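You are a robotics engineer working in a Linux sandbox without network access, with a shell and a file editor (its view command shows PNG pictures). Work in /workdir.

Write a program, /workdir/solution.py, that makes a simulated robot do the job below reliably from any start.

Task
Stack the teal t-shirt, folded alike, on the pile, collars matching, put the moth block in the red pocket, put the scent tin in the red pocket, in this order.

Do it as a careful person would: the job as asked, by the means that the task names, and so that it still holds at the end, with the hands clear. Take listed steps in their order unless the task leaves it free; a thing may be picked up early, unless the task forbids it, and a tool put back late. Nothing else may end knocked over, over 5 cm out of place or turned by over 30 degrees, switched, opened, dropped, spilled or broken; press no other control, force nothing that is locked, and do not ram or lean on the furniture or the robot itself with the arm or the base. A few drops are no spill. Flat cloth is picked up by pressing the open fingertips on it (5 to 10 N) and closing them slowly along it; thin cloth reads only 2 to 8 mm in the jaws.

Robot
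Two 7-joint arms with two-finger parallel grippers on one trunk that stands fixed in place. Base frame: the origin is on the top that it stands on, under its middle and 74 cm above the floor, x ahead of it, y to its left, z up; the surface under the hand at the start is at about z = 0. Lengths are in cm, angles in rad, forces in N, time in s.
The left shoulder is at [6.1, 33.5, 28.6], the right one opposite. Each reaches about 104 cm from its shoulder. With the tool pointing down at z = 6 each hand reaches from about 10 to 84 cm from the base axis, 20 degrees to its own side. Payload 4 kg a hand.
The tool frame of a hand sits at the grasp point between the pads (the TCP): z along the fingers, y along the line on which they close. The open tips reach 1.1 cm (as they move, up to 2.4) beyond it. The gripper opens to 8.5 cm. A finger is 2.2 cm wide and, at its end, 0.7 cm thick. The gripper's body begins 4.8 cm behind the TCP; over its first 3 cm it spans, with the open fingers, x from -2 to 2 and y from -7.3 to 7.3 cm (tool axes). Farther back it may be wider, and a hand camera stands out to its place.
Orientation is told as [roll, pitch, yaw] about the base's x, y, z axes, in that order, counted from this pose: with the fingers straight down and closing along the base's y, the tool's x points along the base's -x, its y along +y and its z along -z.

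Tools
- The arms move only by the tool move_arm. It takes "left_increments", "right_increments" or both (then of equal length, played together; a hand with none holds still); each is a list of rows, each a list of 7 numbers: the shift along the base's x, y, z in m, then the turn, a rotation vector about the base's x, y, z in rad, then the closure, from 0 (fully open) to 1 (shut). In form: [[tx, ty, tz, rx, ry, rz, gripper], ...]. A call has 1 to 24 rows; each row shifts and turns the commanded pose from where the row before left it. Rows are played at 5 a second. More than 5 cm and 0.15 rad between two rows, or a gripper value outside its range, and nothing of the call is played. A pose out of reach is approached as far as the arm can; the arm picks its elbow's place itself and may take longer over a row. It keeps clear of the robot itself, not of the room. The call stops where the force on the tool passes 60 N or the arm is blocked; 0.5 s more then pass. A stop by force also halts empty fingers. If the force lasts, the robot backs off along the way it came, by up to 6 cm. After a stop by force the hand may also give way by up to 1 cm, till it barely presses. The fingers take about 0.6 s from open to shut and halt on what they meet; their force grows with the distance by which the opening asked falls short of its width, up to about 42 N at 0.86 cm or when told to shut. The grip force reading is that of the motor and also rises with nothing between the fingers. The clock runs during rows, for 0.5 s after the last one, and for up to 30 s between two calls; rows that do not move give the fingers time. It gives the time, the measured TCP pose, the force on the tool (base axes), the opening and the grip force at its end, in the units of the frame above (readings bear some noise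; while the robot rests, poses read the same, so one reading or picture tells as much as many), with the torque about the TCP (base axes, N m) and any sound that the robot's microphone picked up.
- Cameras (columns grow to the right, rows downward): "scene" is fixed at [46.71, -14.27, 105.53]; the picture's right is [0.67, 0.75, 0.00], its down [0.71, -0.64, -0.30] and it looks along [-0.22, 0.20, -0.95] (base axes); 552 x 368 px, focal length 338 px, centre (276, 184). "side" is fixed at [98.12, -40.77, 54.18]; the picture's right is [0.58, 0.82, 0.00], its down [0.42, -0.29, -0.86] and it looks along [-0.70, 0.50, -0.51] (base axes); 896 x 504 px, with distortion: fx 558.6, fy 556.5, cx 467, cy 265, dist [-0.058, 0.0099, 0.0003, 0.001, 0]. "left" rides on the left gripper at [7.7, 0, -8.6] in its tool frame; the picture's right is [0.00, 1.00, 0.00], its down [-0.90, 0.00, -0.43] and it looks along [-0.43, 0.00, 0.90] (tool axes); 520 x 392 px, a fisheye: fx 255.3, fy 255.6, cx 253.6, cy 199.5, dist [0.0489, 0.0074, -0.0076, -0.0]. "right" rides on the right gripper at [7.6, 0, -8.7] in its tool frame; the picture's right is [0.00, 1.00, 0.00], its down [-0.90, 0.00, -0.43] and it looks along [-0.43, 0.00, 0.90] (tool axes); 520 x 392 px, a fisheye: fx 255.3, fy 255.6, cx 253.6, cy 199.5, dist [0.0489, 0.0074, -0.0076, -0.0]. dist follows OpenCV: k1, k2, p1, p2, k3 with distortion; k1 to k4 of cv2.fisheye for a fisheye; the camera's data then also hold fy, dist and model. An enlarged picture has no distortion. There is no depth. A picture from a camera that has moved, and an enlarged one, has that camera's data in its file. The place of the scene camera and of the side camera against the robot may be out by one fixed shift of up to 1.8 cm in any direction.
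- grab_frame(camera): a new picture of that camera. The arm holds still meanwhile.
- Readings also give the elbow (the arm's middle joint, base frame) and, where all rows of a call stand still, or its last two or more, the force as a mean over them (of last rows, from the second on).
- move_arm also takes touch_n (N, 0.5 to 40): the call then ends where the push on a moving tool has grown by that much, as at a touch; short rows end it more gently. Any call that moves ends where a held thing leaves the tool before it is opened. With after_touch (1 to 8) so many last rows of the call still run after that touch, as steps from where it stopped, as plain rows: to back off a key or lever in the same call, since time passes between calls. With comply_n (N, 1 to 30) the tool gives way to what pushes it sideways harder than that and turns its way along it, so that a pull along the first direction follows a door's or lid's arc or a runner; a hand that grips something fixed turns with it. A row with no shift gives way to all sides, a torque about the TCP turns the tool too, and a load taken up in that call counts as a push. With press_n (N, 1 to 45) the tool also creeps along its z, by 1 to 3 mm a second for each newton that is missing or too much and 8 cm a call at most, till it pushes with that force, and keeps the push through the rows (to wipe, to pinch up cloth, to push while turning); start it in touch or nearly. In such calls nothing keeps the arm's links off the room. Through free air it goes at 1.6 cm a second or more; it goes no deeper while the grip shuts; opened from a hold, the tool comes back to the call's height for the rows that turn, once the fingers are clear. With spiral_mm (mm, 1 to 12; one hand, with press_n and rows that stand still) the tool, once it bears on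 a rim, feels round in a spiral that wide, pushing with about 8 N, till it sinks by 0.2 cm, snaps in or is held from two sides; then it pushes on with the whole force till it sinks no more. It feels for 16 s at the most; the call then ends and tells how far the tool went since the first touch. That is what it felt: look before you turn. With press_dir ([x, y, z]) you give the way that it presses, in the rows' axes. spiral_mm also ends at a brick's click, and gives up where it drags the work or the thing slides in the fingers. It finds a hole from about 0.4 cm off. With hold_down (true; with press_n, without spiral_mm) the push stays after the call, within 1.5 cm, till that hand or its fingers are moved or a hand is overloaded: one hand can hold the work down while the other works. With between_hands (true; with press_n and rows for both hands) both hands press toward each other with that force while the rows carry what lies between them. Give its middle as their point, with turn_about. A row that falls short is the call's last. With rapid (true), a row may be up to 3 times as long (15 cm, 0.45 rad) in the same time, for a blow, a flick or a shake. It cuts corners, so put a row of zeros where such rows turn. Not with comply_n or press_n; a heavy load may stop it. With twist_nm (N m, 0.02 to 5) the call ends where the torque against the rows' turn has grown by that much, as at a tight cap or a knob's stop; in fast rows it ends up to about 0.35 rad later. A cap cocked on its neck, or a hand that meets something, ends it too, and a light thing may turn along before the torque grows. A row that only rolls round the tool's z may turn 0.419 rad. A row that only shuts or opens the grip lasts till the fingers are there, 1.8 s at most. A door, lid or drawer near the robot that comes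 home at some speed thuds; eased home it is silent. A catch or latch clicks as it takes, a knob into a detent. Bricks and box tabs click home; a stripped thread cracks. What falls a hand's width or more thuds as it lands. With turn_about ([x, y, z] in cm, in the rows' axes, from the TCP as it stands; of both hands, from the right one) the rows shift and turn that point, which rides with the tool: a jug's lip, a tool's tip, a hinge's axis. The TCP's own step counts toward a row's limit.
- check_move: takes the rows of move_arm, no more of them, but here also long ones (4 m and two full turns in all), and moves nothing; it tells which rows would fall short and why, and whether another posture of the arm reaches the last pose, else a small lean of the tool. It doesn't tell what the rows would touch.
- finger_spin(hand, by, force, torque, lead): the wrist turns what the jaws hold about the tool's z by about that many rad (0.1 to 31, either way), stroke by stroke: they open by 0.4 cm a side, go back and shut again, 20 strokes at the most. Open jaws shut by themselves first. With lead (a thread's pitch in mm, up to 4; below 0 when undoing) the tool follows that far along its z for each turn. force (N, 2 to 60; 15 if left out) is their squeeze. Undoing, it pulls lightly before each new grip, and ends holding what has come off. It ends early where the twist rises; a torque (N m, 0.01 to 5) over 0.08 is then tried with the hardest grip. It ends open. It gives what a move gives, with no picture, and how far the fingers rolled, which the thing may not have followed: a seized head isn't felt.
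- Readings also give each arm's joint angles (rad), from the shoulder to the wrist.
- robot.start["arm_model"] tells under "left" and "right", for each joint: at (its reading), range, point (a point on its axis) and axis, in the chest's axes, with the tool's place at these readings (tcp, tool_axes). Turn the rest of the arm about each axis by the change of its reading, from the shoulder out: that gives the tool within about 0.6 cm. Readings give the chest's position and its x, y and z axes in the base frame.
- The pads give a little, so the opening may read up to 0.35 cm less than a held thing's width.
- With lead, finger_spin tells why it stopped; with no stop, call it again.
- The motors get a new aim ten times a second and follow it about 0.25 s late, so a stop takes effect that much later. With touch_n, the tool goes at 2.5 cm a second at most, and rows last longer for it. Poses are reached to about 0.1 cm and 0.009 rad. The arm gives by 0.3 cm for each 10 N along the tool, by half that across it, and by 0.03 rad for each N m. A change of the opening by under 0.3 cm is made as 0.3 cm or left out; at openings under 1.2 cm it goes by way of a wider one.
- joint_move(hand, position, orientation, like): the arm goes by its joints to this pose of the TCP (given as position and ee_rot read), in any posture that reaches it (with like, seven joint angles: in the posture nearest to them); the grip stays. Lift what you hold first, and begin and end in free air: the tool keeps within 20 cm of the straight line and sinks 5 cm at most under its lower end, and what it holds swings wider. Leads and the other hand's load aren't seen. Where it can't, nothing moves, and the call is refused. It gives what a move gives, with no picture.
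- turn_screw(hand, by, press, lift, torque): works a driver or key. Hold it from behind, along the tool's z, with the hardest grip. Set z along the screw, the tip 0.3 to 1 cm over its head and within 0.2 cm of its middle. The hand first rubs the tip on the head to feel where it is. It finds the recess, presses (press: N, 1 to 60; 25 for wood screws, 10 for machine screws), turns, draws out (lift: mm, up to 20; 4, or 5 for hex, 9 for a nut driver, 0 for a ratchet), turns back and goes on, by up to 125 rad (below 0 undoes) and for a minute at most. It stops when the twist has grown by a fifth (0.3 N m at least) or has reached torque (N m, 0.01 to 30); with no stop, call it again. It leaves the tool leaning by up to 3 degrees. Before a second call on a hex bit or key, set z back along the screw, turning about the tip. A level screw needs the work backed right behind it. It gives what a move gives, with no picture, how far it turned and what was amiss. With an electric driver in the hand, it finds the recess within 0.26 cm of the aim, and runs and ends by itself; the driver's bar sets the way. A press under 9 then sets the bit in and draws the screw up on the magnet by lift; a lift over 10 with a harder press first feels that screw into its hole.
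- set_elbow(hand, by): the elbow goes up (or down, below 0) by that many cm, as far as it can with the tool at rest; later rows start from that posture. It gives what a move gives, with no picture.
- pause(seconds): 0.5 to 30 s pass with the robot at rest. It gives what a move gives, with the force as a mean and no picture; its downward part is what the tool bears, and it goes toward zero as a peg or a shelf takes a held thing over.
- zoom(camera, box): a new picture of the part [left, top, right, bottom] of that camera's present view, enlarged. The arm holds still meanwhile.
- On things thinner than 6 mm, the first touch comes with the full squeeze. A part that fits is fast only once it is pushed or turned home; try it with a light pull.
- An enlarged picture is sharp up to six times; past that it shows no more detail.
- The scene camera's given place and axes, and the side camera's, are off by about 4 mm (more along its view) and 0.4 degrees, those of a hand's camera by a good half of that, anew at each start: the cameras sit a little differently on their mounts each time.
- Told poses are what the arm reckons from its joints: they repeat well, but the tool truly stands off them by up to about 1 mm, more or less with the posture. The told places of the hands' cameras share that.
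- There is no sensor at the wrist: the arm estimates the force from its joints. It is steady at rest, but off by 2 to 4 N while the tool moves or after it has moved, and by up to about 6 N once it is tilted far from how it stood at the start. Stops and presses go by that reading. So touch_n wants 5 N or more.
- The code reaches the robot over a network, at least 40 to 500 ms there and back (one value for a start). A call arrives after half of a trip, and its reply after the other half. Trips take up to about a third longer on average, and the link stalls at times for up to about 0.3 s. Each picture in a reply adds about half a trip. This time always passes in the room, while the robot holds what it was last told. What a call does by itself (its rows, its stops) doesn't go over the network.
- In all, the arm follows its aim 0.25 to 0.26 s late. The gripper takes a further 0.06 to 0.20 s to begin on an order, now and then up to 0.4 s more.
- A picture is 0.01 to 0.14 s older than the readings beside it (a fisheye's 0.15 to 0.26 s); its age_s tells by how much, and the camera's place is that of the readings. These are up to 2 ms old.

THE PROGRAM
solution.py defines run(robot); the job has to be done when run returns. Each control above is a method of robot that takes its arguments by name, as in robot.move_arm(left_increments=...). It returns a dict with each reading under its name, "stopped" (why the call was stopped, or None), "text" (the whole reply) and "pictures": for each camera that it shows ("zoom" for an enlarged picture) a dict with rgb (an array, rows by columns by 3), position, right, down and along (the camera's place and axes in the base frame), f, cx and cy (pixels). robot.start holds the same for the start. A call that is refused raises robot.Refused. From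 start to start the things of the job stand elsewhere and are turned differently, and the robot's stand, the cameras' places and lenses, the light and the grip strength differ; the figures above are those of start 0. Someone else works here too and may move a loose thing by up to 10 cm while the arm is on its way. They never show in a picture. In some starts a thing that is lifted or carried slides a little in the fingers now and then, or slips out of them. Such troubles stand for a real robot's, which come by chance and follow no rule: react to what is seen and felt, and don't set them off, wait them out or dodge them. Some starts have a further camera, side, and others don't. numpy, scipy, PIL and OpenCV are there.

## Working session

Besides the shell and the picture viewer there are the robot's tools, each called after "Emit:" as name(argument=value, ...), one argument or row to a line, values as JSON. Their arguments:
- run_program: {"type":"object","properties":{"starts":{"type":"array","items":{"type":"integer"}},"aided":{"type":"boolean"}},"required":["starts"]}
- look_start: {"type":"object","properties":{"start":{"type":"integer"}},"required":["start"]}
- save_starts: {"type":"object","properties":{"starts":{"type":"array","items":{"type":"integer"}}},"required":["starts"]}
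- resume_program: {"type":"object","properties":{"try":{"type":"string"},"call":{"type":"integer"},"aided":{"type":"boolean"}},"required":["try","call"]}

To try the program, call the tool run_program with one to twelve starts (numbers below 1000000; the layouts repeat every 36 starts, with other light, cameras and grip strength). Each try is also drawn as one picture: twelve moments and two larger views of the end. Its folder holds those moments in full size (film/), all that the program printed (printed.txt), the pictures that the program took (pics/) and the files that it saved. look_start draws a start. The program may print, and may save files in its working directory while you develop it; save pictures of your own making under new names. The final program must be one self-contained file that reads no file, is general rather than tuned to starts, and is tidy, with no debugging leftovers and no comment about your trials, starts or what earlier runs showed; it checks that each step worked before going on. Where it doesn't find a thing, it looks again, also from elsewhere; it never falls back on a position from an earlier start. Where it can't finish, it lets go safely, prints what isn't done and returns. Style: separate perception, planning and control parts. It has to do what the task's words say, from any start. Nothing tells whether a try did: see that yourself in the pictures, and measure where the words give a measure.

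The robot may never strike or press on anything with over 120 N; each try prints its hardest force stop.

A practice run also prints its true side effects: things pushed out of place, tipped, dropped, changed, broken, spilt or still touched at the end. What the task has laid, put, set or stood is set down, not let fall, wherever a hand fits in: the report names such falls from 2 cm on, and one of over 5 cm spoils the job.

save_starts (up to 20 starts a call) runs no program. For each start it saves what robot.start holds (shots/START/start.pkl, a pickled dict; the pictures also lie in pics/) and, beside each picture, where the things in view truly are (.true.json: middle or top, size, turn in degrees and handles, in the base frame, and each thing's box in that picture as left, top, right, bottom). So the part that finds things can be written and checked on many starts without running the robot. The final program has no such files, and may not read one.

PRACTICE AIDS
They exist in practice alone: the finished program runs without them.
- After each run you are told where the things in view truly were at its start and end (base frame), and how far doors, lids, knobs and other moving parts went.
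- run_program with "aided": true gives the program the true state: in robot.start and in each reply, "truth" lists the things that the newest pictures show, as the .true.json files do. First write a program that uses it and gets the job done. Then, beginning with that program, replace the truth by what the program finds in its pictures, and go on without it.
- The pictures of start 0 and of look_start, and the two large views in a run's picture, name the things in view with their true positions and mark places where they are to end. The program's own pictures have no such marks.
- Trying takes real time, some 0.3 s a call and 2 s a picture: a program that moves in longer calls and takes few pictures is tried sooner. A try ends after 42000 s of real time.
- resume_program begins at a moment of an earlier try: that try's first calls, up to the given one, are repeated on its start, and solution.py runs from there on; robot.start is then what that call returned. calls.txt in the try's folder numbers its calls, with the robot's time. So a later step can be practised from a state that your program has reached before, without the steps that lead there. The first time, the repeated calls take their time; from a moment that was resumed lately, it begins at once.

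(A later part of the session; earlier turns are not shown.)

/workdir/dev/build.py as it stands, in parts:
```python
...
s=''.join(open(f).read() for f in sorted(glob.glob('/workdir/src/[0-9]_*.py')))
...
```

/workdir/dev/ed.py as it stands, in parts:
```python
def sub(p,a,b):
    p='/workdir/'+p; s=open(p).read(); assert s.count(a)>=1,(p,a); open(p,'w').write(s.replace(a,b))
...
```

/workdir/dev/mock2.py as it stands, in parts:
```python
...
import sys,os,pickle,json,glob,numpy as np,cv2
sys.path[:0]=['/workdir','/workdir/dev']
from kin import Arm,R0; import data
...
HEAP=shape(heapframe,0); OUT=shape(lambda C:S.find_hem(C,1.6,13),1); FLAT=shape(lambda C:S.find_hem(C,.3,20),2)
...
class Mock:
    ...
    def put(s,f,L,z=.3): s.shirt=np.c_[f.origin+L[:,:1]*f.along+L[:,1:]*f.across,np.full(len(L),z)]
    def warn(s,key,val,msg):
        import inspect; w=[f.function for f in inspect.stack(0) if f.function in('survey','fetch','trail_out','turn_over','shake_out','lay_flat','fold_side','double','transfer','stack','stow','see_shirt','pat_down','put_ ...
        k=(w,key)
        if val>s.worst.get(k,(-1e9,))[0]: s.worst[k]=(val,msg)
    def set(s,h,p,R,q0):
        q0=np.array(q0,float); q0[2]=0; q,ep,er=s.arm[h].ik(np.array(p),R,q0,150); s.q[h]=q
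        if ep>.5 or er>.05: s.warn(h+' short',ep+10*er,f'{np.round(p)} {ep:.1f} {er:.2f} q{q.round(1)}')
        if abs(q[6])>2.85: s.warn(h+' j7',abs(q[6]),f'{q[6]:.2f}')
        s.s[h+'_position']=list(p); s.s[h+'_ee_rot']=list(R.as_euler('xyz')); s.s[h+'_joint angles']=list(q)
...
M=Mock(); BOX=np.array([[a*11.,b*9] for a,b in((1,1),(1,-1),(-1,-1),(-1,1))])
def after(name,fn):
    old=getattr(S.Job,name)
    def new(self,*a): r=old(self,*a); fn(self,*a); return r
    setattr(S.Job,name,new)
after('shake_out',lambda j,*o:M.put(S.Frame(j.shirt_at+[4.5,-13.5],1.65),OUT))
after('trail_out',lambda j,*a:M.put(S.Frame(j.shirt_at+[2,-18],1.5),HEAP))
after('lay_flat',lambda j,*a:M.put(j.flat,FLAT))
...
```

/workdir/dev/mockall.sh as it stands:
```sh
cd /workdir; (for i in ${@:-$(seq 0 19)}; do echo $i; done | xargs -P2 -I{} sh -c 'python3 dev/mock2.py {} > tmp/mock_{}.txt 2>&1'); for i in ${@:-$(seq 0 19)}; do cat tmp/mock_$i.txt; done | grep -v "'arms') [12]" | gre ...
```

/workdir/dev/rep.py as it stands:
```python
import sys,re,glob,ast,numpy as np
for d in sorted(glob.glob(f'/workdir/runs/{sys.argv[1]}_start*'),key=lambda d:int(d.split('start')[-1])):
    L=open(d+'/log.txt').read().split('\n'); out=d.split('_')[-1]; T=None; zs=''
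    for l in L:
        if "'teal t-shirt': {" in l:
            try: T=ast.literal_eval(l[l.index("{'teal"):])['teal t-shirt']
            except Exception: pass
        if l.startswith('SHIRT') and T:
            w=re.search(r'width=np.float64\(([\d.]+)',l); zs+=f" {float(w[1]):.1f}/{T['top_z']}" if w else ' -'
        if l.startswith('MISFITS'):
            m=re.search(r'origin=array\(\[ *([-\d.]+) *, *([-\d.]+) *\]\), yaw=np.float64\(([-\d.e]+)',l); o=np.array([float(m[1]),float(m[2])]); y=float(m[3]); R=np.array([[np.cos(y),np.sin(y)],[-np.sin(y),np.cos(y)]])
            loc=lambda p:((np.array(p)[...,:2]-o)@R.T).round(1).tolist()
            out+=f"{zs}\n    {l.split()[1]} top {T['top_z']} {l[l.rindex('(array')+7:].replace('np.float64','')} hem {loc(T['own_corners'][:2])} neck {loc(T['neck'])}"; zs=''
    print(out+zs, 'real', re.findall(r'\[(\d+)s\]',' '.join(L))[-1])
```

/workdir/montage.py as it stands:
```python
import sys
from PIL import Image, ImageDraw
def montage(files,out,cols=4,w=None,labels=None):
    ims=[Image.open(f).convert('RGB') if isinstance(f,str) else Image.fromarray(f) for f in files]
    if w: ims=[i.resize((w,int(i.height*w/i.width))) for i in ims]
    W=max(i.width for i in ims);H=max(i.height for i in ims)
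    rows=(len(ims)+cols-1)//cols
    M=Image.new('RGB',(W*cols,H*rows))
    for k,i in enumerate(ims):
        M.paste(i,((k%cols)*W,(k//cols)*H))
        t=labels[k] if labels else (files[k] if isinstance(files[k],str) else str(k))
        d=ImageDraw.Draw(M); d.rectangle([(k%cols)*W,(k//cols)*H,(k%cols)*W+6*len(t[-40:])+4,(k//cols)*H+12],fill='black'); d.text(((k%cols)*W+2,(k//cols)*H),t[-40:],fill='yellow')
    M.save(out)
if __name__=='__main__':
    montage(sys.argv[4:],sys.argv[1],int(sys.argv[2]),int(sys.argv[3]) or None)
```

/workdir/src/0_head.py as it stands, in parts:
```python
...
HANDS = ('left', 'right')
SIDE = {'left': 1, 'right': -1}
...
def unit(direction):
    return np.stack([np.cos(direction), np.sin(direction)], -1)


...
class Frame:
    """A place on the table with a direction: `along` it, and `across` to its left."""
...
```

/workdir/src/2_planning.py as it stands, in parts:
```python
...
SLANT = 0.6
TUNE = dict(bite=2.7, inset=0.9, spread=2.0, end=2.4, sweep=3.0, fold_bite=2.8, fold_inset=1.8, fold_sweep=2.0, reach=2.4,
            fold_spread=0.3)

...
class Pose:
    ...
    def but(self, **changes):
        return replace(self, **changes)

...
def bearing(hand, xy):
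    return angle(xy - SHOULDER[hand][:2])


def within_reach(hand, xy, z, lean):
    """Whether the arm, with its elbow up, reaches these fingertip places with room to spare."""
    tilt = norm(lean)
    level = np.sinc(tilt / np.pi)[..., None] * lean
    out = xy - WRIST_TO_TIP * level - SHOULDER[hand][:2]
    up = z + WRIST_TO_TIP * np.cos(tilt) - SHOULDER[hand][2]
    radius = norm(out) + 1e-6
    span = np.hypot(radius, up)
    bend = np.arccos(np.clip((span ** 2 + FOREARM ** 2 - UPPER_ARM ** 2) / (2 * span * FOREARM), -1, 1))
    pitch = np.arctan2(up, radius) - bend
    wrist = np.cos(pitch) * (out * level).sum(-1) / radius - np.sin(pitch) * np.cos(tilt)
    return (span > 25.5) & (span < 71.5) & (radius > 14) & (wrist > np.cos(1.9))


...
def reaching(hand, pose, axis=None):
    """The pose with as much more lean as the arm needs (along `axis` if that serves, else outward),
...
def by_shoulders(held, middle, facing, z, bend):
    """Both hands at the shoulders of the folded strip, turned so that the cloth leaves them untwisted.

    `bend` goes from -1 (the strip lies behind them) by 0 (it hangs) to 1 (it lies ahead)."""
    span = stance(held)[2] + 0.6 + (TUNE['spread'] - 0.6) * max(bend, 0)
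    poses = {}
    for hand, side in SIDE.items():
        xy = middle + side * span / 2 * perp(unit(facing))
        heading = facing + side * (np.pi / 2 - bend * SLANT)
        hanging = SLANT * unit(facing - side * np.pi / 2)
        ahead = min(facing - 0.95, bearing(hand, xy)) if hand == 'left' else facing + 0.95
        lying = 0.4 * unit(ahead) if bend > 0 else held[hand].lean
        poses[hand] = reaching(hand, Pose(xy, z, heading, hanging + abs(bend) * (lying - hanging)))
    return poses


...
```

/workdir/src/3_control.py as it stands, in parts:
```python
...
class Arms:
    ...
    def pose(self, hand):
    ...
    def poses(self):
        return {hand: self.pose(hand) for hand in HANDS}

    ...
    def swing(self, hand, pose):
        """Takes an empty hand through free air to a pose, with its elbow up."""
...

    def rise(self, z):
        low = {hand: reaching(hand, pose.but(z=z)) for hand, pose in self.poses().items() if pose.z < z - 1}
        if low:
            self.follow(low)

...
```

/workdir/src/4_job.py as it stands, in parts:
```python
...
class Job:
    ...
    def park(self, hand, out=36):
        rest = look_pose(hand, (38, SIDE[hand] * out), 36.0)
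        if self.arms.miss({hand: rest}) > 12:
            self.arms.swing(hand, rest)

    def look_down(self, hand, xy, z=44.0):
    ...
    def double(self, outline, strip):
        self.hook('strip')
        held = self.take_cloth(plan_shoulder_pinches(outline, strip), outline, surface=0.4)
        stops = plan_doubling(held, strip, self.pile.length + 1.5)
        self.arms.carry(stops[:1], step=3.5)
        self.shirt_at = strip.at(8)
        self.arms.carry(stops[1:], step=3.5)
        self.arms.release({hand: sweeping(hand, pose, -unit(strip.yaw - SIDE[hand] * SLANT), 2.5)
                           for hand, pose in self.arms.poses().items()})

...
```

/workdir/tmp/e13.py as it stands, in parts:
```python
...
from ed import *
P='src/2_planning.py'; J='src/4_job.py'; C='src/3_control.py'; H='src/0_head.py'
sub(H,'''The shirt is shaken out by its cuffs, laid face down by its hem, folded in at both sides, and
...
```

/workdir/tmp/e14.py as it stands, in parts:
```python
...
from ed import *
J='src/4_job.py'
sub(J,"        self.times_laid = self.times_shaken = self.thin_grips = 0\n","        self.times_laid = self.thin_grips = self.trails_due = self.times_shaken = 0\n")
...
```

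```bash
cd /workdir; cat > tmp/e15.py <<'EOF'
import sys; sys.path.insert(0,'/workdir/dev')
from ed import *
P='src/2_planning.py'; J='src/4_job.py'; C='src/3_control.py'
sub(P,"""        ahead = min(facing - 0.95, bearing(hand, xy)) if hand == 'left' else facing + 0.95
        lying = 0.4 * unit(ahead) if bend > 0 else held[hand].lean
""","""        lying = TUNE['tilt'] * unit(facing - side * 0.6) if bend > 0 else held[hand].lean
""")
sub(P,"fold_spread=0.3)","fold_spread=0.3, tilt=0.0, shoulder_sweep=2.5)")
sub(J,"-unit(strip.yaw - SIDE[hand] * SLANT), 2.5)","-unit(strip.yaw - SIDE[hand] * SLANT), TUNE['shoulder_sweep'])")
sub(C,"""    def rise(self, z):
        low = {hand: reaching(hand, pose.but(z=z)) for hand, pose in self.poses().items() if pose.z < z - 1}
""","""    def rise(self, z, hands=HANDS):
        low = {hand: reaching(hand, self.pose(hand).but(z=z)) for hand in hands if self.pose(hand).z < z - 1}
""")
sub(J,"""> 12:
            self.arms.swing(hand, rest)""","""> 12:
            self.arms.rise(12, [hand])
            self.arms.swing(hand, rest)""")
sub('dev/mock2.py',"after('trail_out',lambda j,*a:M.put(S.Frame(j.shirt_at+[2,-18],1.5),HEAP))","after('trail_out',lambda j,*a:M.put(S.Frame(j.shirt_at+[-6,8],1.5),np.c_[24*np.cos(np.arange(0,6.28,.05)),8*np.sin(np.arange(0,6.28,.05))]))")
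sub('dev/mock2.py',"        if abs(q[6])>2.85:","        if q[3]>2.44: s.warn(h+' j4',q[3],f'{q[3]:.2f} {np.round(p)}')\n        if abs(q[5])<.15: s.warn(h+' j6',-abs(q[5]),f'{q[5]:.2f} {np.round(p)}')\n        if abs(q[6])>2.85:")
EOF
python3 tmp/e15.py
cat > dev/v9.py <<'EOF'
VARIANTS = {
 2: dict(tilt=0.2),
 3: dict(),
 4: dict(end=3.0, sweep=4.5),
 13: dict(shoulder_sweep=1.5),
 14: dict(fold_inset=1.3),
 16: dict(),
 18: dict(least=2.0),
 19: dict(end=3.0, sweep=4.5, fold_inset=2.4, tilt=0.2),
 8: dict(drop=('hoisted', 'left'), until_flat=True, cap=6000),
 6: dict(drop=('hoisted', 'right'), until_flat=True, cap=6000),
 12: dict(drop=('hem up', 'right'), until_flat=True, cap=6000),
 15: dict(drop=('hem up', 'left'), until_flat=True, cap=6000),
}
EOF
python3 dev/build.py dev dev/v9.py; time bash dev/mockall.sh  | cut -c1-160 | head -110
```

```text
0 Done. |  [26. 18.] 0.1 far 71 left 62 clock 113
     ('lay_flat', 'left j4') 2.50 [22. 32.  7.]
     ('double', 'left j4') 2.50 [18. 28.  7.]
     ('pat_down', 'right j7') 2.86
     ('stow', 'right j4') 2.48 [ 26. -17.   3.]
     ('stow', 'right j6') 0.15 [ 26. -17.   3.]
1 Done. |  [23.  4.] 0.3 far 71 left 55 clock 111
     ('lay_flat', 'left j4') 2.50 [16. 16.  3.]
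     ('double', 'left j4') 2.51 [24. 13. 11.]
     ('pat_down', 'right j4') 2.47 [ 35. -42.  16.]
     ('stow', 'right j4') 2.49 [ 27. -29.   3.]
2 Done. |  [24. 10.] 0.4 far 71 left 69 clock 113
     ('lay_flat', 'left j4') 2.50 [16. 21.  7.]
     ('double', 'left j4') 2.53 [29. 21. 14.]
     ('double', 'left j7') -2.91
     ('double', 'right j6') 0.04 [21. -3.  4.]
     ('pat_down', 'right j4') 2.48 [ 37. -36.  16.]
     ('stow', 'right j4') 2.49 [ 24. -19.   3.]
3 Done. |  [24.  0.] 0.3 far 71 left 47 clock 113
     ('lay_flat', 'left j4') 2.50 [20. 13.  3.]
     ('lay_flat', 'left j6') 0.13 [22. 14.  3.]
     ('double', 'left j4') 2.45 [25.  9. 11.]
     ('double', 'right j4') 2.49 [ 19. -12.   4.]
     ('stow', 'right j4') 2.48 [ 22. -38.   3.]
4 Done. |  [24.  0.] 0.3 far 71 left 45 clock 114
     ('lay_flat', 'left j4') 2.50 [20. 13.  3.]
     ('lay_flat', 'left j6') 0.13 [22. 14.  3.]
     ('double', 'left j4') 2.45 [25.  9. 11.]
     ('double', 'right j4') 2.49 [ 19. -12.   4.]
     ('stow', 'right j4') 2.45 [ 26. -50.   3.]
5 Done. |  [24.  0.] 0.3 far 71 left 58 clock 113
     ('lay_flat', 'left j4') 2.50 [20. 13.  3.]
     ('lay_flat', 'left j6') 0.13 [22. 14.  3.]
     ('double', 'left j4') 2.45 [25.  9. 11.]
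     ('double', 'right j4') 2.48 [ 19. -12.   4.]
     ('stow', 'right j4') 2.47 [ 31. -26.   3.]
6 Trying again: dropped on purpose. |                                                               ^^^^^^^^^^^^^^^^^^^^^^^^^^^^^^^^ | RuntimeError: far enough 
     ('lay_flat', 'left j4') 2.49 [19. 15.  3.]
7 Done. |  [26.  4.] 0.2 far 71 left 53 clock 112
     ('lay_flat', 'left j4') 2.50 [20. 17.  7.]
     ('double', 'left j4') 2.50 [16. 13.  7.]
     ('stow', 'right j4') 2.50 [ 26. -20.   3.]
8 Trying again: dropped on purpose. |                                                               ^^^^^^^^^^^^^^^^^^^^^^^^^^^^^^^^ | RuntimeError: far enough 
     ('lay_flat', 'left j4') 2.50 [20. 13.  3.]
     ('lay_flat', 'left j6') 0.13 [22. 14.  3.]
9 Done. |  [19.  6.] 0.5 far 61 left 55 clock 112
     ('lay_flat', 'left j4') 2.50 [18. 21.  5.]
     ('double', 'left j4') 2.53 [23. 17. 14.]
     ('double', 'left j7') -2.85
     ('see_shirt', 'left j7') -2.86
     ('transfer', 'left j7') -2.97
     ('stow', 'right j4') 2.51 [ 16. -15.   3.]
10 Done. |  [26. 18.] 0.0 far 71 left 66 clock 112
     ('lay_flat', 'left j4') 2.49 [26. 32.  3.]
     ('double', 'left j4') 2.50 [19. 29.  7.]
     ('stow', 'right j4') 2.50 [ 17. -14.   3.]
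11 Done. |  [24.  2.] 0.2 far 71 left 44 clock 114
     ('lay_flat', 'left j4') 2.50 [18. 15.  7.]
     ('lay_flat', 'left j6') 0.15 [23. 16.  3.]
     ('double', 'left j4') 2.49 [15. 11.  4.]
     ('stow', 'right j4') 2.48 [ 20. -32.   3.]
12 Trying again: dropped on purpose. |                                                               ^^^^^^^^^^^^^^^^^^^^^^^^^^^^^^^^ | RuntimeError: far enough
     ('lay_flat', 'left j4') 2.50 [20. 13.  3.]
     ('lay_flat', 'left j6') 0.13 [22. 14.  3.]
13 Done. |  [24.  0.] 0.3 far 71 left 59 clock 115
     ('lay_flat', 'left j4') 2.50 [20. 13.  3.]
     ('lay_flat', 'left j6') 0.13 [22. 14.  3.]
     ('double', 'left j4') 2.45 [25.  9. 11.]
     ('double', 'right j4') 2.46 [ 20. -11.   4.]
     ('transfer', 'left j7') -2.87
     ('stow', 'right j4') 2.50 [ 25. -34.   8.]
14 Done. |  [16.  5.] 0.2 far 61 left 55 clock 111
     ('lay_flat', 'left j4') 2.50 [19. 20.  5.]
     ('lay_flat', 'right j4') 2.46 [16. -9.  3.]
     ('double', 'left j4') 2.53 [23. 15. 14.]
     ('pat_down', 'right j7') 2.91
     ('stow', 'right j4') 2.50 [ 17. -18.   3.]
15 Trying again: dropped on purpose. |                                                               ^^^^^^^^^^^^^^^^^^^^^^^^^^^^^^^^ | RuntimeError: far enough
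     ('lay_flat', 'left j4') 2.51 [17. 13.  3.]
     ('lay_flat', 'left j6') 0.14 [22. 15.  3.]
16 Done. |  [21.  7.] 0.7 far 61 left 57 clock 114
     ('lay_flat', 'left j4') 2.50 [19. 24.  8.]
     ('fold_side', 'left j4') 2.49 [30. 39.  3.]
     ('fold_side', 'left j6') 0.14 [30. 39.  3.]
     ('double', 'left j4') 2.53 [23. 19. 14.]
     ('double', 'left j7') -2.96
     ('see_shirt', 'left j7') -2.86
     ('transfer', 'left j4') 2.50 [29. 23.  4.]
     ('transfer', 'left j6') 0.14 [29. 23.  4.]
     ('transfer', 'left j7') -2.97
     ('stow', 'right j4') 2.50 [ 20. -17.   8.]
     ('stow', 'right j6') 0.14 [ 16. -10.   3.]
17 Done. |  [26. 17.] 0.1 far 71 left 61 clock 113
     ('lay_flat', 'left j4') 2.49 [22. 31.  7.]
     ('double', 'left j4') 2.50 [18. 27.  7.]
     ('pat_down', 'right j4') 2.47 [ 31. -33.  16.]
     ('stow', 'right j4') 2.50 [ 23. -21.   3.]
18 Trying again: the fingers caught only some layers of the fold. | Done. |  [24.  0.] 0.3 far 71 left 48 clock 127
     ('lay_flat', 'left j4') 2.50 [20. 13.  3.]
     ('lay_flat', 'left j6') 0.13 [22. 14.  3.]
     ('double', 'left j4') 2.45 [25.  9. 11.]
     ('double', 'right j4') 2.48 [ 19. -12.   4.]
     ('transfer', 'left j7') -2.87
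     ('stow', 'right j4') 2.49 [ 27. -37.   8.]
19 Done. |  [26. 16.] 0.2 far 71 left 68 clock 112
     ('lay_flat', 'left j4') 2.50 [21. 29.  7.]
     ('double', 'left j4') 2.51 [17. 25.  7.]
     ('see_shirt', 'left j4') 2.44 [16. 25. 14.]
     ('pat_down', 'right j4') 2.47 [ 36. -37.  15.]
     ('pat_down', 'right j7') 2.93
real	0m49.701s
user	1m27.183s
sys	0m8.554s
```

```bash
cd /workdir; sed -i 's/(span > 25.5)/(span > 26.3)/' src/2_planning.py; sed -i 's/if q\[3\]>2.44/if q[3]>2.5/; s/if abs(q\[5\])<.15/if abs(q[5])<.1/' dev/mock2.py; python3 dev/build.py dev dev/v9.py; bash dev/mockall.sh 2 3 4 13 14 16 18 19 8 6 12 15 9 0 | cut -c1-160 | head -50; cp -r src tmp/src_009
```

```text
2 Done. |  [24. 10.] 0.4 far 71 left 69 clock 113
     ('double', 'left j4') 2.52 [24. 19. 11.]
     ('double', 'left j7') -2.86
     ('double', 'right j6') 0.04 [21. -3.  4.]
3 Done. |  [24.  0.] 0.3 far 71 left 47 clock 113
4 Done. |  [24. -1.] 0.3 far 71 left 45 clock 114
13 Done. |  [24. -1.] 0.3 far 71 left 59 clock 115
     ('transfer', 'left j7') -2.87
14 Done. |  [16.  5.] 0.2 far 61 left 55 clock 111
     ('double', 'left j4') 2.52 [18. 14. 11.]
     ('pat_down', 'right j7') 2.91
16 Done. |  [21.  7.] 0.7 far 61 left 57 clock 114
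     ('double', 'left j4') 2.52 [19. 16. 11.]
     ('double', 'left j7') -2.94
     ('see_shirt', 'left j7') -2.86
     ('transfer', 'left j4') 2.50 [29. 23.  4.]
     ('transfer', 'left j7') -2.97
18 Trying again: the fingers caught only some layers of the fold. | Done. |  [24. -1.] 0.3 far 71 left 48 clock 127
     ('transfer', 'left j7') -2.87
19 Done. |  [26. 16.] 0.2 far 71 left 68 clock 112
     ('pat_down', 'right j7') 2.88
8 Trying again: dropped on purpose. |                                                               ^^^^^^^^^^^^^^^^^^^^^^^^^^^^^^^^ | RuntimeError: far enough 
6 Trying again: dropped on purpose. |                                                               ^^^^^^^^^^^^^^^^^^^^^^^^^^^^^^^^ | RuntimeError: far enough 
12 Trying again: dropped on purpose. |                                                               ^^^^^^^^^^^^^^^^^^^^^^^^^^^^^^^^ | RuntimeError: far enough
15 Trying again: dropped on purpose. |                                                               ^^^^^^^^^^^^^^^^^^^^^^^^^^^^^^^^ | RuntimeError: far enough
9 Done. |  [19.  6.] 0.5 far 61 left 55 clock 112
     ('double', 'left j4') 2.52 [19. 15. 11.]
     ('see_shirt', 'left j7') -2.86
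     ('transfer', 'left j7') -2.97
0 Done. |  [26. 18.] 0.1 far 71 left 62 clock 113
     ('pat_down', 'right j7') 2.86
```

Emit:
run_program(
  starts=[2,3,4,13,14,16,18,19,6,8,12,15],
  aided=true,
)

```text
start 2: the program ran to its end; ended at 341 s after 158 calls; force stops 0; side effects: none; picture: runs/009_start2/film.png
truly, at the start (base frame, cm): teal t-shirt middle [43.0, 53.0, 3.2], its own corners (two of the hem, then the upper outer ends) [[43.6, 60.9, 0.1], [43.4, 53.6, 0.1], [32.5, 49.4, 0.1], [51.4, 57.4, 0.1]], the middle of its top edge [39.6, 45.0, 0.5], 21% lying open; moth block middle [19.2, -26.5, 1.5], turned 145.0 degrees; red pocket top [53.9, -10.2, 0.6], turned 81.0 degrees; scent tin middle [24.4, -19.1, 1.6], turned 145.0 degrees; folded orange t-shirt middle [51.5, -25.3, 3.7], turned 81.0 degrees; linen tray middle [52.0, -21.6, 1.6], turned 81.0 degrees; folded blue t-shirt middle [51.4, -24.1, 1.6], turned 80.0 degrees; long dish middle [21.8, -22.8, 0.6], turned 145.0 degrees
truly, at the end (base frame, cm): teal t-shirt middle [52.9, -25.3, 5.9], its own corners (two of the hem, then the upper outer ends) [[44.4, -26.0, 5.8], [45.8, -20.4, 6.3], [52.8, -20.6, 6.1], [50.7, -33.4, 5.6]], the middle of its top edge [41.5, -22.9, 4.9], 29% lying open; moth block middle [57.2, -10.8, 1.7], turned -99.0 degrees; red pocket top [53.9, -10.2, 0.6], turned 81.0 degrees; scent tin middle [48.3, -9.4, 1.8], turned -174.0 degrees; folded orange t-shirt middle [51.5, -25.3, 3.7], turned 81.0 degrees; linen tray middle [52.0, -21.6, 1.6], turned 81.0 degrees; folded blue t-shirt middle [51.4, -24.1, 1.6], turned 80.0 degrees; long dish middle [21.8, -22.8, 0.6], turned 145.0 degrees
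Done.

start 3: the program ran to its end; ended at 327 s after 158 calls; force stops 0; side effects: none; picture: runs/009_start3/film.png
truly, at the start (base frame, cm): teal t-shirt middle [47.1, 30.6, 3.2], its own corners (two of the hem, then the upper outer ends) [[44.8, 38.3, 0.1], [47.3, 31.4, 0.1], [38.6, 23.6, 0.1], [53.3, 37.8, 0.1]], the middle of its top edge [46.8, 22.0, 0.5], 21% lying open; moth block middle [21.4, -38.2, 1.5], turned 15.0 degrees; red pocket top [55.6, -22.8, 0.6], turned 89.0 degrees; scent tin middle [23.7, -46.9, 1.6], turned 15.0 degrees; long dish middle [22.6, -42.6, 0.6], turned 15.0 degrees
truly, at the end (base frame, cm): teal t-shirt middle [57.4, -36.9, 5.8], its own corners (two of the hem, then the upper outer ends) [[48.5, -40.4, 6.4], [50.0, -33.4, 6.4], [56.9, -32.6, 5.7], [58.0, -41.5, 6.4]], the middle of its top edge [46.2, -35.0, 4.9], 29% lying open; moth block middle [58.4, -22.2, 1.7], turned 89.0 degrees; red pocket top [55.6, -22.8, 0.6], turned 89.0 degrees; scent tin middle [49.4, -22.0, 1.8], turned 140.0 degrees; folded orange t-shirt middle [55.4, -38.1, 3.7], turned 89.0 degrees; linen tray middle [55.4, -34.3, 1.6], turned 89.0 degrees; folded blue t-shirt middle [55.2, -37.5, 1.6], turned 88.0 degrees; long dish middle [22.6, -42.6, 0.6], turned 15.0 degrees
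Done.

start 4: the program ran to its end; ended at 368 s after 159 calls; force stops 0; side effects: none; picture: runs/009_start4/film.png
truly, at the start (base frame, cm): teal t-shirt middle [53.3, 28.7, 3.2], its own corners (two of the hem, then the upper outer ends) [[52.1, 36.6, 0.1], [53.6, 29.4, 0.1], [44.0, 22.8, 0.1], [60.5, 35.0, 0.1]], the middle of its top edge [51.9, 20.1, 0.5], 21% lying open; moth block middle [26.0, -59.0, 1.5], turned 179.0 degrees; red pocket top [54.9, -30.3, 0.6], turned 81.0 degrees; scent tin middle [26.1, -50.0, 1.6], turned 179.0 degrees; long dish middle [26.1, -54.5, 0.6], turned 179.0 degrees
truly, at the end (base frame, cm): teal t-shirt middle [54.1, -45.6, 5.8], its own corners (two of the hem, then the upper outer ends) [[45.9, -47.3, 5.8], [46.4, -42.6, 5.9], [51.8, -35.0, 2.7], [50.8, -50.1, 5.7]], the middle of its top edge [42.7, -43.9, 4.9], 30% lying open; moth block middle [57.9, -30.9, 1.7], turned -99.0 degrees; red pocket top [54.9, -30.3, 0.6], turned 81.0 degrees; scent tin middle [49.1, -29.6, 1.8], turned -62.0 degrees; folded orange t-shirt middle [52.6, -45.3, 3.7], turned 81.0 degrees; linen tray middle [53.1, -41.6, 1.6], turned 81.0 degrees; folded blue t-shirt middle [52.5, -44.2, 1.6], turned 80.0 degrees; long dish middle [26.1, -54.5, 0.6], turned 179.0 degrees
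Done.

start 13: the program ran to its end; ended at 388 s after 155 calls; force stops 0; side effects: none; picture: runs/009_start13/film.png
truly, at the start (base frame, cm): teal t-shirt middle [49.3, 42.5, 3.2], its own corners (two of the hem, then the upper outer ends) [[50.9, 50.3, 0.1], [49.8, 43.1, 0.1], [38.5, 40.2, 0.1], [58.1, 45.9, 0.1]], the middle of its top edge [45.0, 34.9, 0.5], 21% lying open; moth block middle [21.3, -30.2, 1.5], turned 1.0 degrees; red pocket top [44.1, -27.8, 0.6], turned 110.0 degrees; scent tin middle [21.5, -39.2, 1.6], turned 1.0 degrees; linen tray middle [48.1, -38.6, 1.6], turned 110.0 degrees; folded orange t-shirt middle [49.5, -42.1, 3.7], turned 111.0 degrees; folded blue t-shirt middle [49.1, -41.7, 1.6], turned 110.0 degrees; long dish middle [21.4, -34.7, 0.6], turned 1.0 degrees
truly, at the end (base frame, cm): teal t-shirt middle [50.3, -41.6, 5.9], its own corners (two of the hem, then the upper outer ends) [[43.2, -46.6, 5.9], [40.5, -40.3, 5.3], [47.2, -36.5, 5.8], [49.7, -44.1, 5.5]], the middle of its top edge [39.6, -44.9, 4.9], 30% lying open; moth block middle [47.2, -27.0, 1.7], turned 110.0 degrees; red pocket top [44.1, -27.8, 0.6], turned 110.0 degrees; scent tin middle [38.6, -30.0, 1.8], turned 131.0 degrees; folded orange t-shirt middle [49.5, -42.1, 3.7], turned 111.0 degrees; linen tray middle [48.1, -38.6, 1.6], turned 110.0 degrees; folded blue t-shirt middle [49.1, -41.7, 1.6], turned 110.0 degrees; long dish middle [21.4, -34.7, 0.6], turned 1.0 degrees
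Done.

start 14: the program ran to its end; ended at 344 s after 154 calls; force stops 0; side effects: none; picture: runs/009_start14/film.png
truly, at the start (base frame, cm): teal t-shirt middle [33.6, 39.1, 3.2], its own corners (two of the hem, then the upper outer ends) [[31.2, 46.7, 0.1], [33.7, 39.9, 0.1], [25.1, 32.0, 0.1], [39.7, 46.3, 0.1]], the middle of its top edge [33.3, 30.5, 0.5], 21% lying open; moth block middle [16.5, -19.0, 1.5], turned -102.0 degrees; red pocket top [44.2, -19.6, 0.6], turned 82.0 degrees; scent tin middle [7.7, -17.1, 1.6], turned -102.0 degrees; linen tray middle [42.6, -31.0, 1.6], turned 82.0 degrees; folded orange t-shirt middle [42.1, -34.7, 3.7], turned 82.0 degrees; folded blue t-shirt middle [42.0, -33.6, 1.6], turned 81.0 degrees
truly, at the end (base frame, cm): teal t-shirt middle [42.6, -34.9, 5.9], its own corners (two of the hem, then the upper outer ends) [[32.8, -36.8, 5.8], [34.0, -28.3, 6.0], [44.4, -25.7, 5.4], [38.2, -32.7, 5.3]], the middle of its top edge [32.0, -33.1, 5.1], 30% lying open; moth block middle [47.3, -20.4, 1.7], turned -98.0 degrees; red pocket top [44.2, -19.6, 0.6], turned 82.0 degrees; scent tin middle [38.3, -18.9, 1.8], turned -105.0 degrees; folded orange t-shirt middle [42.1, -34.7, 3.7], turned 82.0 degrees; linen tray middle [42.6, -31.0, 1.6], turned 82.0 degrees; folded blue t-shirt middle [42.0, -33.6, 1.6], turned 81.0 degrees; long dish middle [12.1, -18.0, 0.6], turned -102.0 degrees
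Done.

start 16: the program ran to its end; ended at 352 s after 154 calls; force stops 0; side effects: none; picture: runs/009_start16/film.png
truly, at the start (base frame, cm): teal t-shirt middle [29.7, 40.8, 3.2], its own corners (two of the hem, then the upper outer ends) [[26.5, 48.1, 0.1], [29.8, 41.6, 0.1], [22.1, 32.8, 0.1], [35.0, 48.7, 0.1]], the middle of its top edge [30.4, 32.2, 0.5], 21% lying open; moth block middle [16.0, -9.7, 1.5], turned -17.0 degrees; red pocket top [40.9, -16.8, 0.6], turned 100.0 degrees; scent tin middle [13.4, -18.3, 1.6], turned -17.0 degrees; linen tray middle [42.9, -28.1, 1.6], turned 100.0 degrees; folded orange t-shirt middle [43.6, -31.8, 3.7], turned 101.0 degrees; folded blue t-shirt middle [43.2, -31.9, 1.6], turned 100.0 degrees; long dish middle [14.7, -14.0, 0.6], turned -17.0 degrees
truly, at the end (base frame, cm): teal t-shirt middle [43.4, -32.0, 5.8], its own corners (two of the hem, then the upper outer ends) [[34.4, -35.6, 6.3], [33.8, -32.0, 5.8], [40.0, -25.1, 5.6], [40.0, -32.5, 5.3]], the middle of its top edge [33.0, -33.7, 5.6], 28% lying open; moth block middle [43.7, -16.4, 1.7], turned 100.0 degrees; red pocket top [40.9, -16.8, 0.6], turned 100.0 degrees; scent tin middle [34.8, -18.0, 1.8], turned 20.0 degrees; folded orange t-shirt middle [43.7, -31.8, 3.7], turned 101.0 degrees; linen tray middle [42.9, -28.1, 1.6], turned 100.0 degrees; folded blue t-shirt middle [43.2, -31.9, 1.6], turned 100.0 degrees; long dish middle [14.7, -14.0, 0.6], turned -17.0 degrees
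Done.

start 18: the program ran to its end; ended at 380 s after 181 calls; force stops 0; side effects: none; picture: runs/009_start18/film.png
truly, at the start (base frame, cm): teal t-shirt middle [51.6, 32.0, 3.2], its own corners (two of the hem, then the upper outer ends) [[54.3, 39.4, 0.1], [52.2, 32.5, 0.1], [40.6, 31.3, 0.1], [60.9, 34.0, 0.1]], the middle of its top edge [46.2, 25.2, 0.5], 21% lying open; moth block middle [25.5, -34.7, 1.5], turned -6.0 degrees; red pocket top [47.6, -33.4, 0.6], turned 109.0 degrees; scent tin middle [24.6, -43.6, 1.6], turned -6.0 degrees; linen tray middle [51.3, -44.3, 1.6], turned 109.0 degrees; folded orange t-shirt middle [52.5, -47.8, 3.7], turned 109.0 degrees; folded blue t-shirt middle [52.1, -47.6, 1.6], turned 108.0 degrees; long dish middle [25.1, -39.1, 0.6], turned -6.0 degrees
truly, at the end (base frame, cm): teal t-shirt middle [53.6, -47.8, 5.9], its own corners (two of the hem, then the upper outer ends) [[46.6, -52.7, 6.4], [44.2, -48.3, 5.8], [50.2, -44.1, 6.4], [53.0, -52.2, 5.6]], the middle of its top edge [42.8, -50.8, 4.9], 29% lying open; moth block middle [50.3, -32.7, 1.7], turned 109.0 degrees; red pocket top [47.6, -33.4, 0.6], turned 109.0 degrees; scent tin middle [42.0, -35.5, 1.8], turned 138.0 degrees; folded orange t-shirt middle [52.5, -47.8, 3.7], turned 109.0 degrees; linen tray middle [51.3, -44.3, 1.6], turned 109.0 degrees; folded blue t-shirt middle [52.1, -47.6, 1.6], turned 108.0 degrees; long dish middle [25.1, -39.1, 0.6], turned -6.0 degrees
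Trying again: the fingers caught only some layers of the fold.
Done.

start 19: the program ran to its end; ended at 340 s after 158 calls; force stops 0; side effects: none; picture: runs/009_start19/film.png
truly, at the start (base frame, cm): teal t-shirt middle [49.8, 51.6, 3.2], its own corners (two of the hem, then the upper outer ends) [[51.4, 59.3, 0.1], [50.3, 52.1, 0.1], [39.0, 49.3, 0.1], [58.7, 54.9, 0.1]], the middle of its top edge [45.5, 44.0, 0.5], 21% lying open; moth block middle [16.7, -12.7, 1.5], turned 105.0 degrees; red pocket top [48.1, -7.8, 0.6], turned 92.0 degrees; scent tin middle [25.4, -10.4, 1.6], turned 105.0 degrees; long dish middle [21.0, -11.5, 0.6], turned 105.0 degrees; linen tray middle [48.5, -19.3, 1.6], turned 92.0 degrees; folded orange t-shirt middle [48.7, -23.0, 3.7], turned 93.0 degrees; folded blue t-shirt middle [48.2, -22.7, 1.6], turned 91.0 degrees
truly, at the end (base frame, cm): teal t-shirt middle [50.7, -23.4, 5.8], its own corners (two of the hem, then the upper outer ends) [[43.1, -27.1, 5.7], [43.2, -21.3, 5.8], [47.8, -20.2, 5.6], [50.4, -28.3, 5.9]], the middle of its top edge [39.1, -22.9, 4.9], 31% lying open; moth block middle [51.5, -7.9, 1.7], turned 92.0 degrees; red pocket top [48.1, -7.8, 0.6], turned 92.0 degrees; scent tin middle [42.5, -8.2, 1.8], turned 147.0 degrees; folded orange t-shirt middle [48.7, -23.0, 3.7], turned 93.0 degrees; linen tray middle [48.5, -19.3, 1.6], turned 92.0 degrees; folded blue t-shirt middle [48.2, -22.7, 1.6], turned 91.0 degrees; long dish middle [21.0, -11.5, 0.6], turned 105.0 degrees
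Done.

start 6: the program ran to its end; ended at 342 s after 133 calls; force stops 0; side effects: none; picture: runs/009_start6/film.png
truly, at the start (base frame, cm): teal t-shirt middle [40.9, 29.0, 3.2], its own corners (two of the hem, then the upper outer ends) [[39.5, 36.8, 0.1], [41.1, 29.7, 0.1], [31.6, 23.0, 0.1], [47.9, 35.4, 0.1]], the middle of its top edge [39.5, 20.4, 0.5], 21% lying open; moth block middle [25.7, -43.4, 1.5], turned 179.0 degrees; red pocket top [54.5, -20.9, 0.6], turned 85.0 degrees; scent tin middle [25.9, -34.4, 1.6], turned 179.0 degrees; folded orange t-shirt middle [53.2, -36.1, 3.7], turned 85.0 degrees; folded blue t-shirt middle [53.1, -35.2, 1.6], turned 84.0 degrees; linen tray middle [53.5, -32.3, 1.6], turned 85.0 degrees; long dish middle [25.8, -38.9, 0.6], turned 179.0 degrees
truly, at the end (base frame, cm): teal t-shirt middle [45.7, 8.6, 0.5], its own corners (two of the hem, then the upper outer ends) [[28.2, -13.3, 0.9], [20.8, 15.6, 1.5], [50.4, 34.4, 0.8], [57.5, -3.0, 0.1]], the middle of its top edge [65.2, 13.8, 0.4], 93% lying open; moth block middle [25.7, -43.4, 1.5], turned 179.0 degrees; red pocket top [54.5, -20.9, 0.6], turned 85.0 degrees; scent tin middle [25.9, -34.4, 1.6], turned 179.0 degrees; long dish middle [25.8, -38.9, 0.6], turned 179.0 degrees; folded orange t-shirt middle [53.2, -36.1, 3.7], turned 85.0 degrees; folded blue t-shirt middle [53.1, -35.2, 1.6], turned 84.0 degrees; linen tray middle [53.5, -32.3, 1.6], turned 85.0 degrees
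Trying again: dropped on purpose.
                                                              ^^^^^^^^^^^^^^^^^^^^^^^^^^^^^^^^
RuntimeError: far enough

start 8: the program ran to its end; ended at 281 s after 109 calls; force stops 0; side effects: none; picture: runs/009_start8/film.png
truly, at the start (base frame, cm): teal t-shirt middle [43.7, 27.3, 3.2], its own corners (two of the hem, then the upper outer ends) [[45.4, 35.0, 0.1], [44.2, 27.8, 0.1], [32.8, 25.2, 0.1], [52.6, 30.5, 0.1]], the middle of its top edge [39.2, 19.8, 0.5], 20% lying open; moth block middle [20.4, -35.4, 1.5], turned 22.0 degrees; red pocket top [50.8, -37.4, 0.6], turned 93.0 degrees; scent tin middle [23.8, -43.8, 1.6], turned 22.0 degrees; long dish middle [22.1, -39.6, 0.6], turned 22.0 degrees; folded orange t-shirt middle [51.7, -52.6, 3.7], turned 94.0 degrees; linen tray middle [51.4, -48.9, 1.6], turned 93.0 degrees; folded blue t-shirt middle [51.3, -52.4, 1.6], turned 93.0 degrees
truly, at the end (base frame, cm): teal t-shirt middle [45.2, 5.9, 0.5], its own corners (two of the hem, then the upper outer ends) [[28.4, -15.6, 0.5], [20.2, 13.4, 0.2], [50.0, 23.3, 0.1], [58.6, -7.7, 0.1]], the middle of its top edge [63.8, 12.2, 0.2], 90% lying open; moth block middle [20.4, -35.4, 1.5], turned 22.0 degrees; red pocket top [50.8, -37.4, 0.6], turned 93.0 degrees; scent tin middle [23.8, -43.8, 1.6], turned 22.0 degrees; long dish middle [22.1, -39.6, 0.6], turned 22.0 degrees; folded orange t-shirt middle [51.7, -52.6, 3.7], turned 94.0 degrees; linen tray middle [51.4, -48.9, 1.6], turned 93.0 degrees; folded blue t-shirt middle [51.3, -52.4, 1.6], turned 93.0 degrees
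Trying again: dropped on purpose.
                                                              ^^^^^^^^^^^^^^^^^^^^^^^^^^^^^^^^
RuntimeError: far enough

start 12: the program ran to its end; ended at 238 s after 103 calls; force stops 0; side effects: none; picture: runs/009_start12/film.png
truly, at the start (base frame, cm): teal t-shirt middle [39.1, 41.1, 3.2], its own corners (two of the hem, then the upper outer ends) [[40.1, 48.9, 0.1], [39.6, 41.7, 0.1], [28.5, 38.0, 0.1], [47.7, 45.1, 0.1]], the middle of its top edge [35.4, 33.2, 0.5], 21% lying open; moth block middle [20.5, -38.0, 1.5], turned 130.0 degrees; red pocket top [51.3, -25.7, 0.6], turned 93.0 degrees; scent tin middle [27.4, -32.2, 1.6], turned 130.0 degrees; folded orange t-shirt middle [52.1, -40.9, 3.7], turned 94.0 degrees; linen tray middle [51.9, -37.2, 1.6], turned 93.0 degrees; folded blue t-shirt middle [51.7, -40.7, 1.6], turned 92.0 degrees; long dish middle [24.0, -35.1, 0.6], turned 130.0 degrees
truly, at the end (base frame, cm): teal t-shirt middle [45.0, 6.5, 0.5], its own corners (two of the hem, then the upper outer ends) [[29.6, -15.8, 0.2], [19.2, 13.2, 0.2], [46.6, 24.9, 0.7], [57.5, -7.8, 0.7]], the middle of its top edge [63.6, 12.9, 0.2], 94% lying open; moth block middle [20.5, -38.0, 1.5], turned 130.0 degrees; red pocket top [51.3, -25.7, 0.6], turned 93.0 degrees; scent tin middle [27.4, -32.2, 1.6], turned 130.0 degrees; long dish middle [24.0, -35.1, 0.6], turned 130.0 degrees; folded orange t-shirt middle [52.1, -40.9, 3.7], turned 94.0 degrees; folded blue t-shirt middle [51.7, -40.7, 1.6], turned 92.0 degrees; linen tray middle [51.9, -37.2, 1.6], turned 93.0 degrees
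Trying again: dropped on purpose.
                                                              ^^^^^^^^^^^^^^^^^^^^^^^^^^^^^^^^
RuntimeError: far enough

start 15: the program ran to its end; ended at 352 s after 146 calls; force stops 0; side effects: none; picture: runs/009_start15/film.png
truly, at the start (base frame, cm): teal t-shirt middle [52.5, 31.3, 3.2], its own corners (two of the hem, then the upper outer ends) [[50.6, 39.0, 0.1], [52.7, 32.0, 0.1], [43.6, 24.7, 0.1], [59.0, 38.1, 0.1]], the middle of its top edge [51.7, 22.6, 0.5], 20% lying open; moth block middle [22.7, -26.7, 1.5], turned -11.0 degrees; red pocket top [55.4, -22.4, 0.6], turned 84.0 degrees; scent tin middle [21.0, -35.6, 1.6], turned -11.0 degrees; folded orange t-shirt middle [53.8, -37.6, 3.7], turned 84.0 degrees; linen tray middle [54.2, -33.8, 1.6], turned 84.0 degrees; folded blue t-shirt middle [53.7, -36.6, 1.6], turned 83.0 degrees; long dish middle [21.9, -31.1, 0.6], turned -11.0 degrees
truly, at the end (base frame, cm): teal t-shirt middle [43.4, 7.3, 0.6], its own corners (two of the hem, then the upper outer ends) [[28.9, -14.6, 1.8], [18.7, 12.6, 1.2], [48.2, 26.0, 0.7], [58.3, -4.9, 0.1]], the middle of its top edge [61.8, 14.4, 0.2], 90% lying open; moth block middle [22.7, -26.7, 1.5], turned -11.0 degrees; red pocket top [55.4, -22.4, 0.6], turned 84.0 degrees; scent tin middle [21.0, -35.6, 1.6], turned -11.0 degrees; long dish middle [21.9, -31.1, 0.6], turned -11.0 degrees; folded orange t-shirt middle [53.8, -37.6, 3.7], turned 84.0 degrees; folded blue t-shirt middle [53.7, -36.6, 1.6], turned 83.0 degrees; linen tray middle [54.2, -33.8, 1.6], turned 84.0 degrees
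Trying again: dropped on purpose.
                                                              ^^^^^^^^^^^^^^^^^^^^^^^^^^^^^^^^
RuntimeError: far enough
```

```bash
cd /workdir; python3 dev/rep.py 009 2>&1 | cut -c1-220 | head -40; python3 montage.py tmp/m.png 4 440 $(for s in 2 3 4 13 14 16 18 19; do echo runs/009_start$s/patted_zoom.png; done); python3 montage.py tmp/m1.png 4 440 $(for s in 2 3 4 13 14 16 18 19; do ls runs/009_start$s/packet_zoom.png; done)
```

```text
start2 - - 31.5/2.8 24.0/2.9 17.3/4.6 18.4/3.9
    stacked top 8.0 [-1.5,  0.1, -0.3,  0.9]), 386, None) hem [[-6.9, -2.3], [-6.8, 3.9]] neck [-10.5, 0.6]
    patted top 7.6 [-1.2,  0.4, -0.1,  0.8]), 396, None) hem [[-7.6, -2.1], [-7.1, 3.6]] neck [-11.0, 0.5] real 4160
start3 - - 31.9/3.0 25.2/3.0 18.2/4.7 18.9/3.7
    stacked top 8.0 [-2.3,  1. , -0.9,  2.3]), 373, 'its edges do not match those of the pile') hem [[-6.5, -2.9], [-5.4, 4.1]] neck [-8.9, 2.2]
    patted top 7.6 [-2.1,  1. , -0.9,  2.3]), 378, 'its edges do not match those of the pile') hem [[-6.8, -2.9], [-5.5, 4.1]] neck [-9.2, 2.4] real 4166
start4 - - 31.9/3.1 24.4/3.2 17.5/5.6 20.2/4.6
    stacked top 8.3 [-1.8,  1.1,  1.1,  1. ]), 401, None) hem [[-6.5, -2.7], [-6.8, 2.1]] neck [-10.0, 0.3]
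    patted top 7.7 [-1.6,  0.9,  1. ,  0.9]), 406, None) hem [[-6.6, -2.6], [-6.8, 2.1]] neck [-10.3, 0.2] real 4314
start6 - - - - - 31.9/2.9 - 31.4/2.6 real 4531
start8 - - - - - 31.2/3.4 real 3888
start12 - - - - - 31.2/3.2 real 3528
start13 - - 31.5/2.9 23.7/3.3 17.5/5.1 18.4/3.9
    stacked top 8.5 [-1.1,  0.1,  0.3,  1.1]), 387, None) hem [[-7.7, -2.1], [-8.1, 4.7]] neck [-10.2, 0.4]
    patted top 7.7 [-0.8,  0.2,  0.3,  1.1]), 394, None) hem [[-7.9, -2.3], [-8.2, 4.5]] neck [-10.7, 0.5] real 4546
start14 - - 31.8/3.3 24.0/3.3 17.0/6.1 18.3/4.0
    stacked top 8.3 [-1. , -0.5,  1.4,  1. ]), 392, 'its edges do not match those of the pile') hem [[-9.3, -3.3], [-9.3, 5.0]] neck [-10.7, 0.1]
    patted top 7.6 [-1.2, -0.5,  1.6,  1.1]), 392, 'its edges do not match those of the pile') hem [[-9.2, -3.3], [-9.3, 5.2]] neck [-10.5, 0.2] real 4224
start15 - - - - - - 31.3/2.6 - 30.8/3.5 real 4405
start16 - - 31.5/3.2 23.3/3.3 16.6/4.8 17.9/3.6
    stacked top 7.8 [-0.8, -1.6,  0.8,  0.1]), 355, None) hem [[-9.8, -2.2], [-9.6, 1.7]] neck [-10.9, -0.0]
    patted top 7.6 [-0.7, -1.5,  0.8,  0.2]), 360, None) hem [[-9.8, -2.2], [-9.8, 1.4]] neck [-10.9, -0.1] real 3911
start18 - - 31.3/2.8 24.2/2.8 17.1/4.1 18.1/3.7 18.1/3.3
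    stacked top 8.4 [-1.6,  0.2,  1.3,  0.1]), 375, None) hem [[-6.6, -3.0], [-7.8, 2.1]] neck [-9.6, 0.1]
    patted top 7.7 [-1.2,  0.1,  1.2,  0.1]), 387, None) hem [[-7.4, -2.9], [-8.2, 2.2]] neck [-10.3, 0.3] real 4145
start19 - - 31.6/2.9 24.3/3.4 17.4/4.8 18.5/4.4
    stacked top 8.0 [-1.7,  1.3,  0.3,  1. ]), 404, None) hem [[-6.3, -3.7], [-5.8, 2.2]] neck [-9.9, 0.7]
    patted top 7.7 [-1.5,  1.1,  0.5,  1.1]), 406, None) hem [[-6.3, -3.7], [-6.0, 2.1]] neck [-10.2, 0.6] real 3962
```

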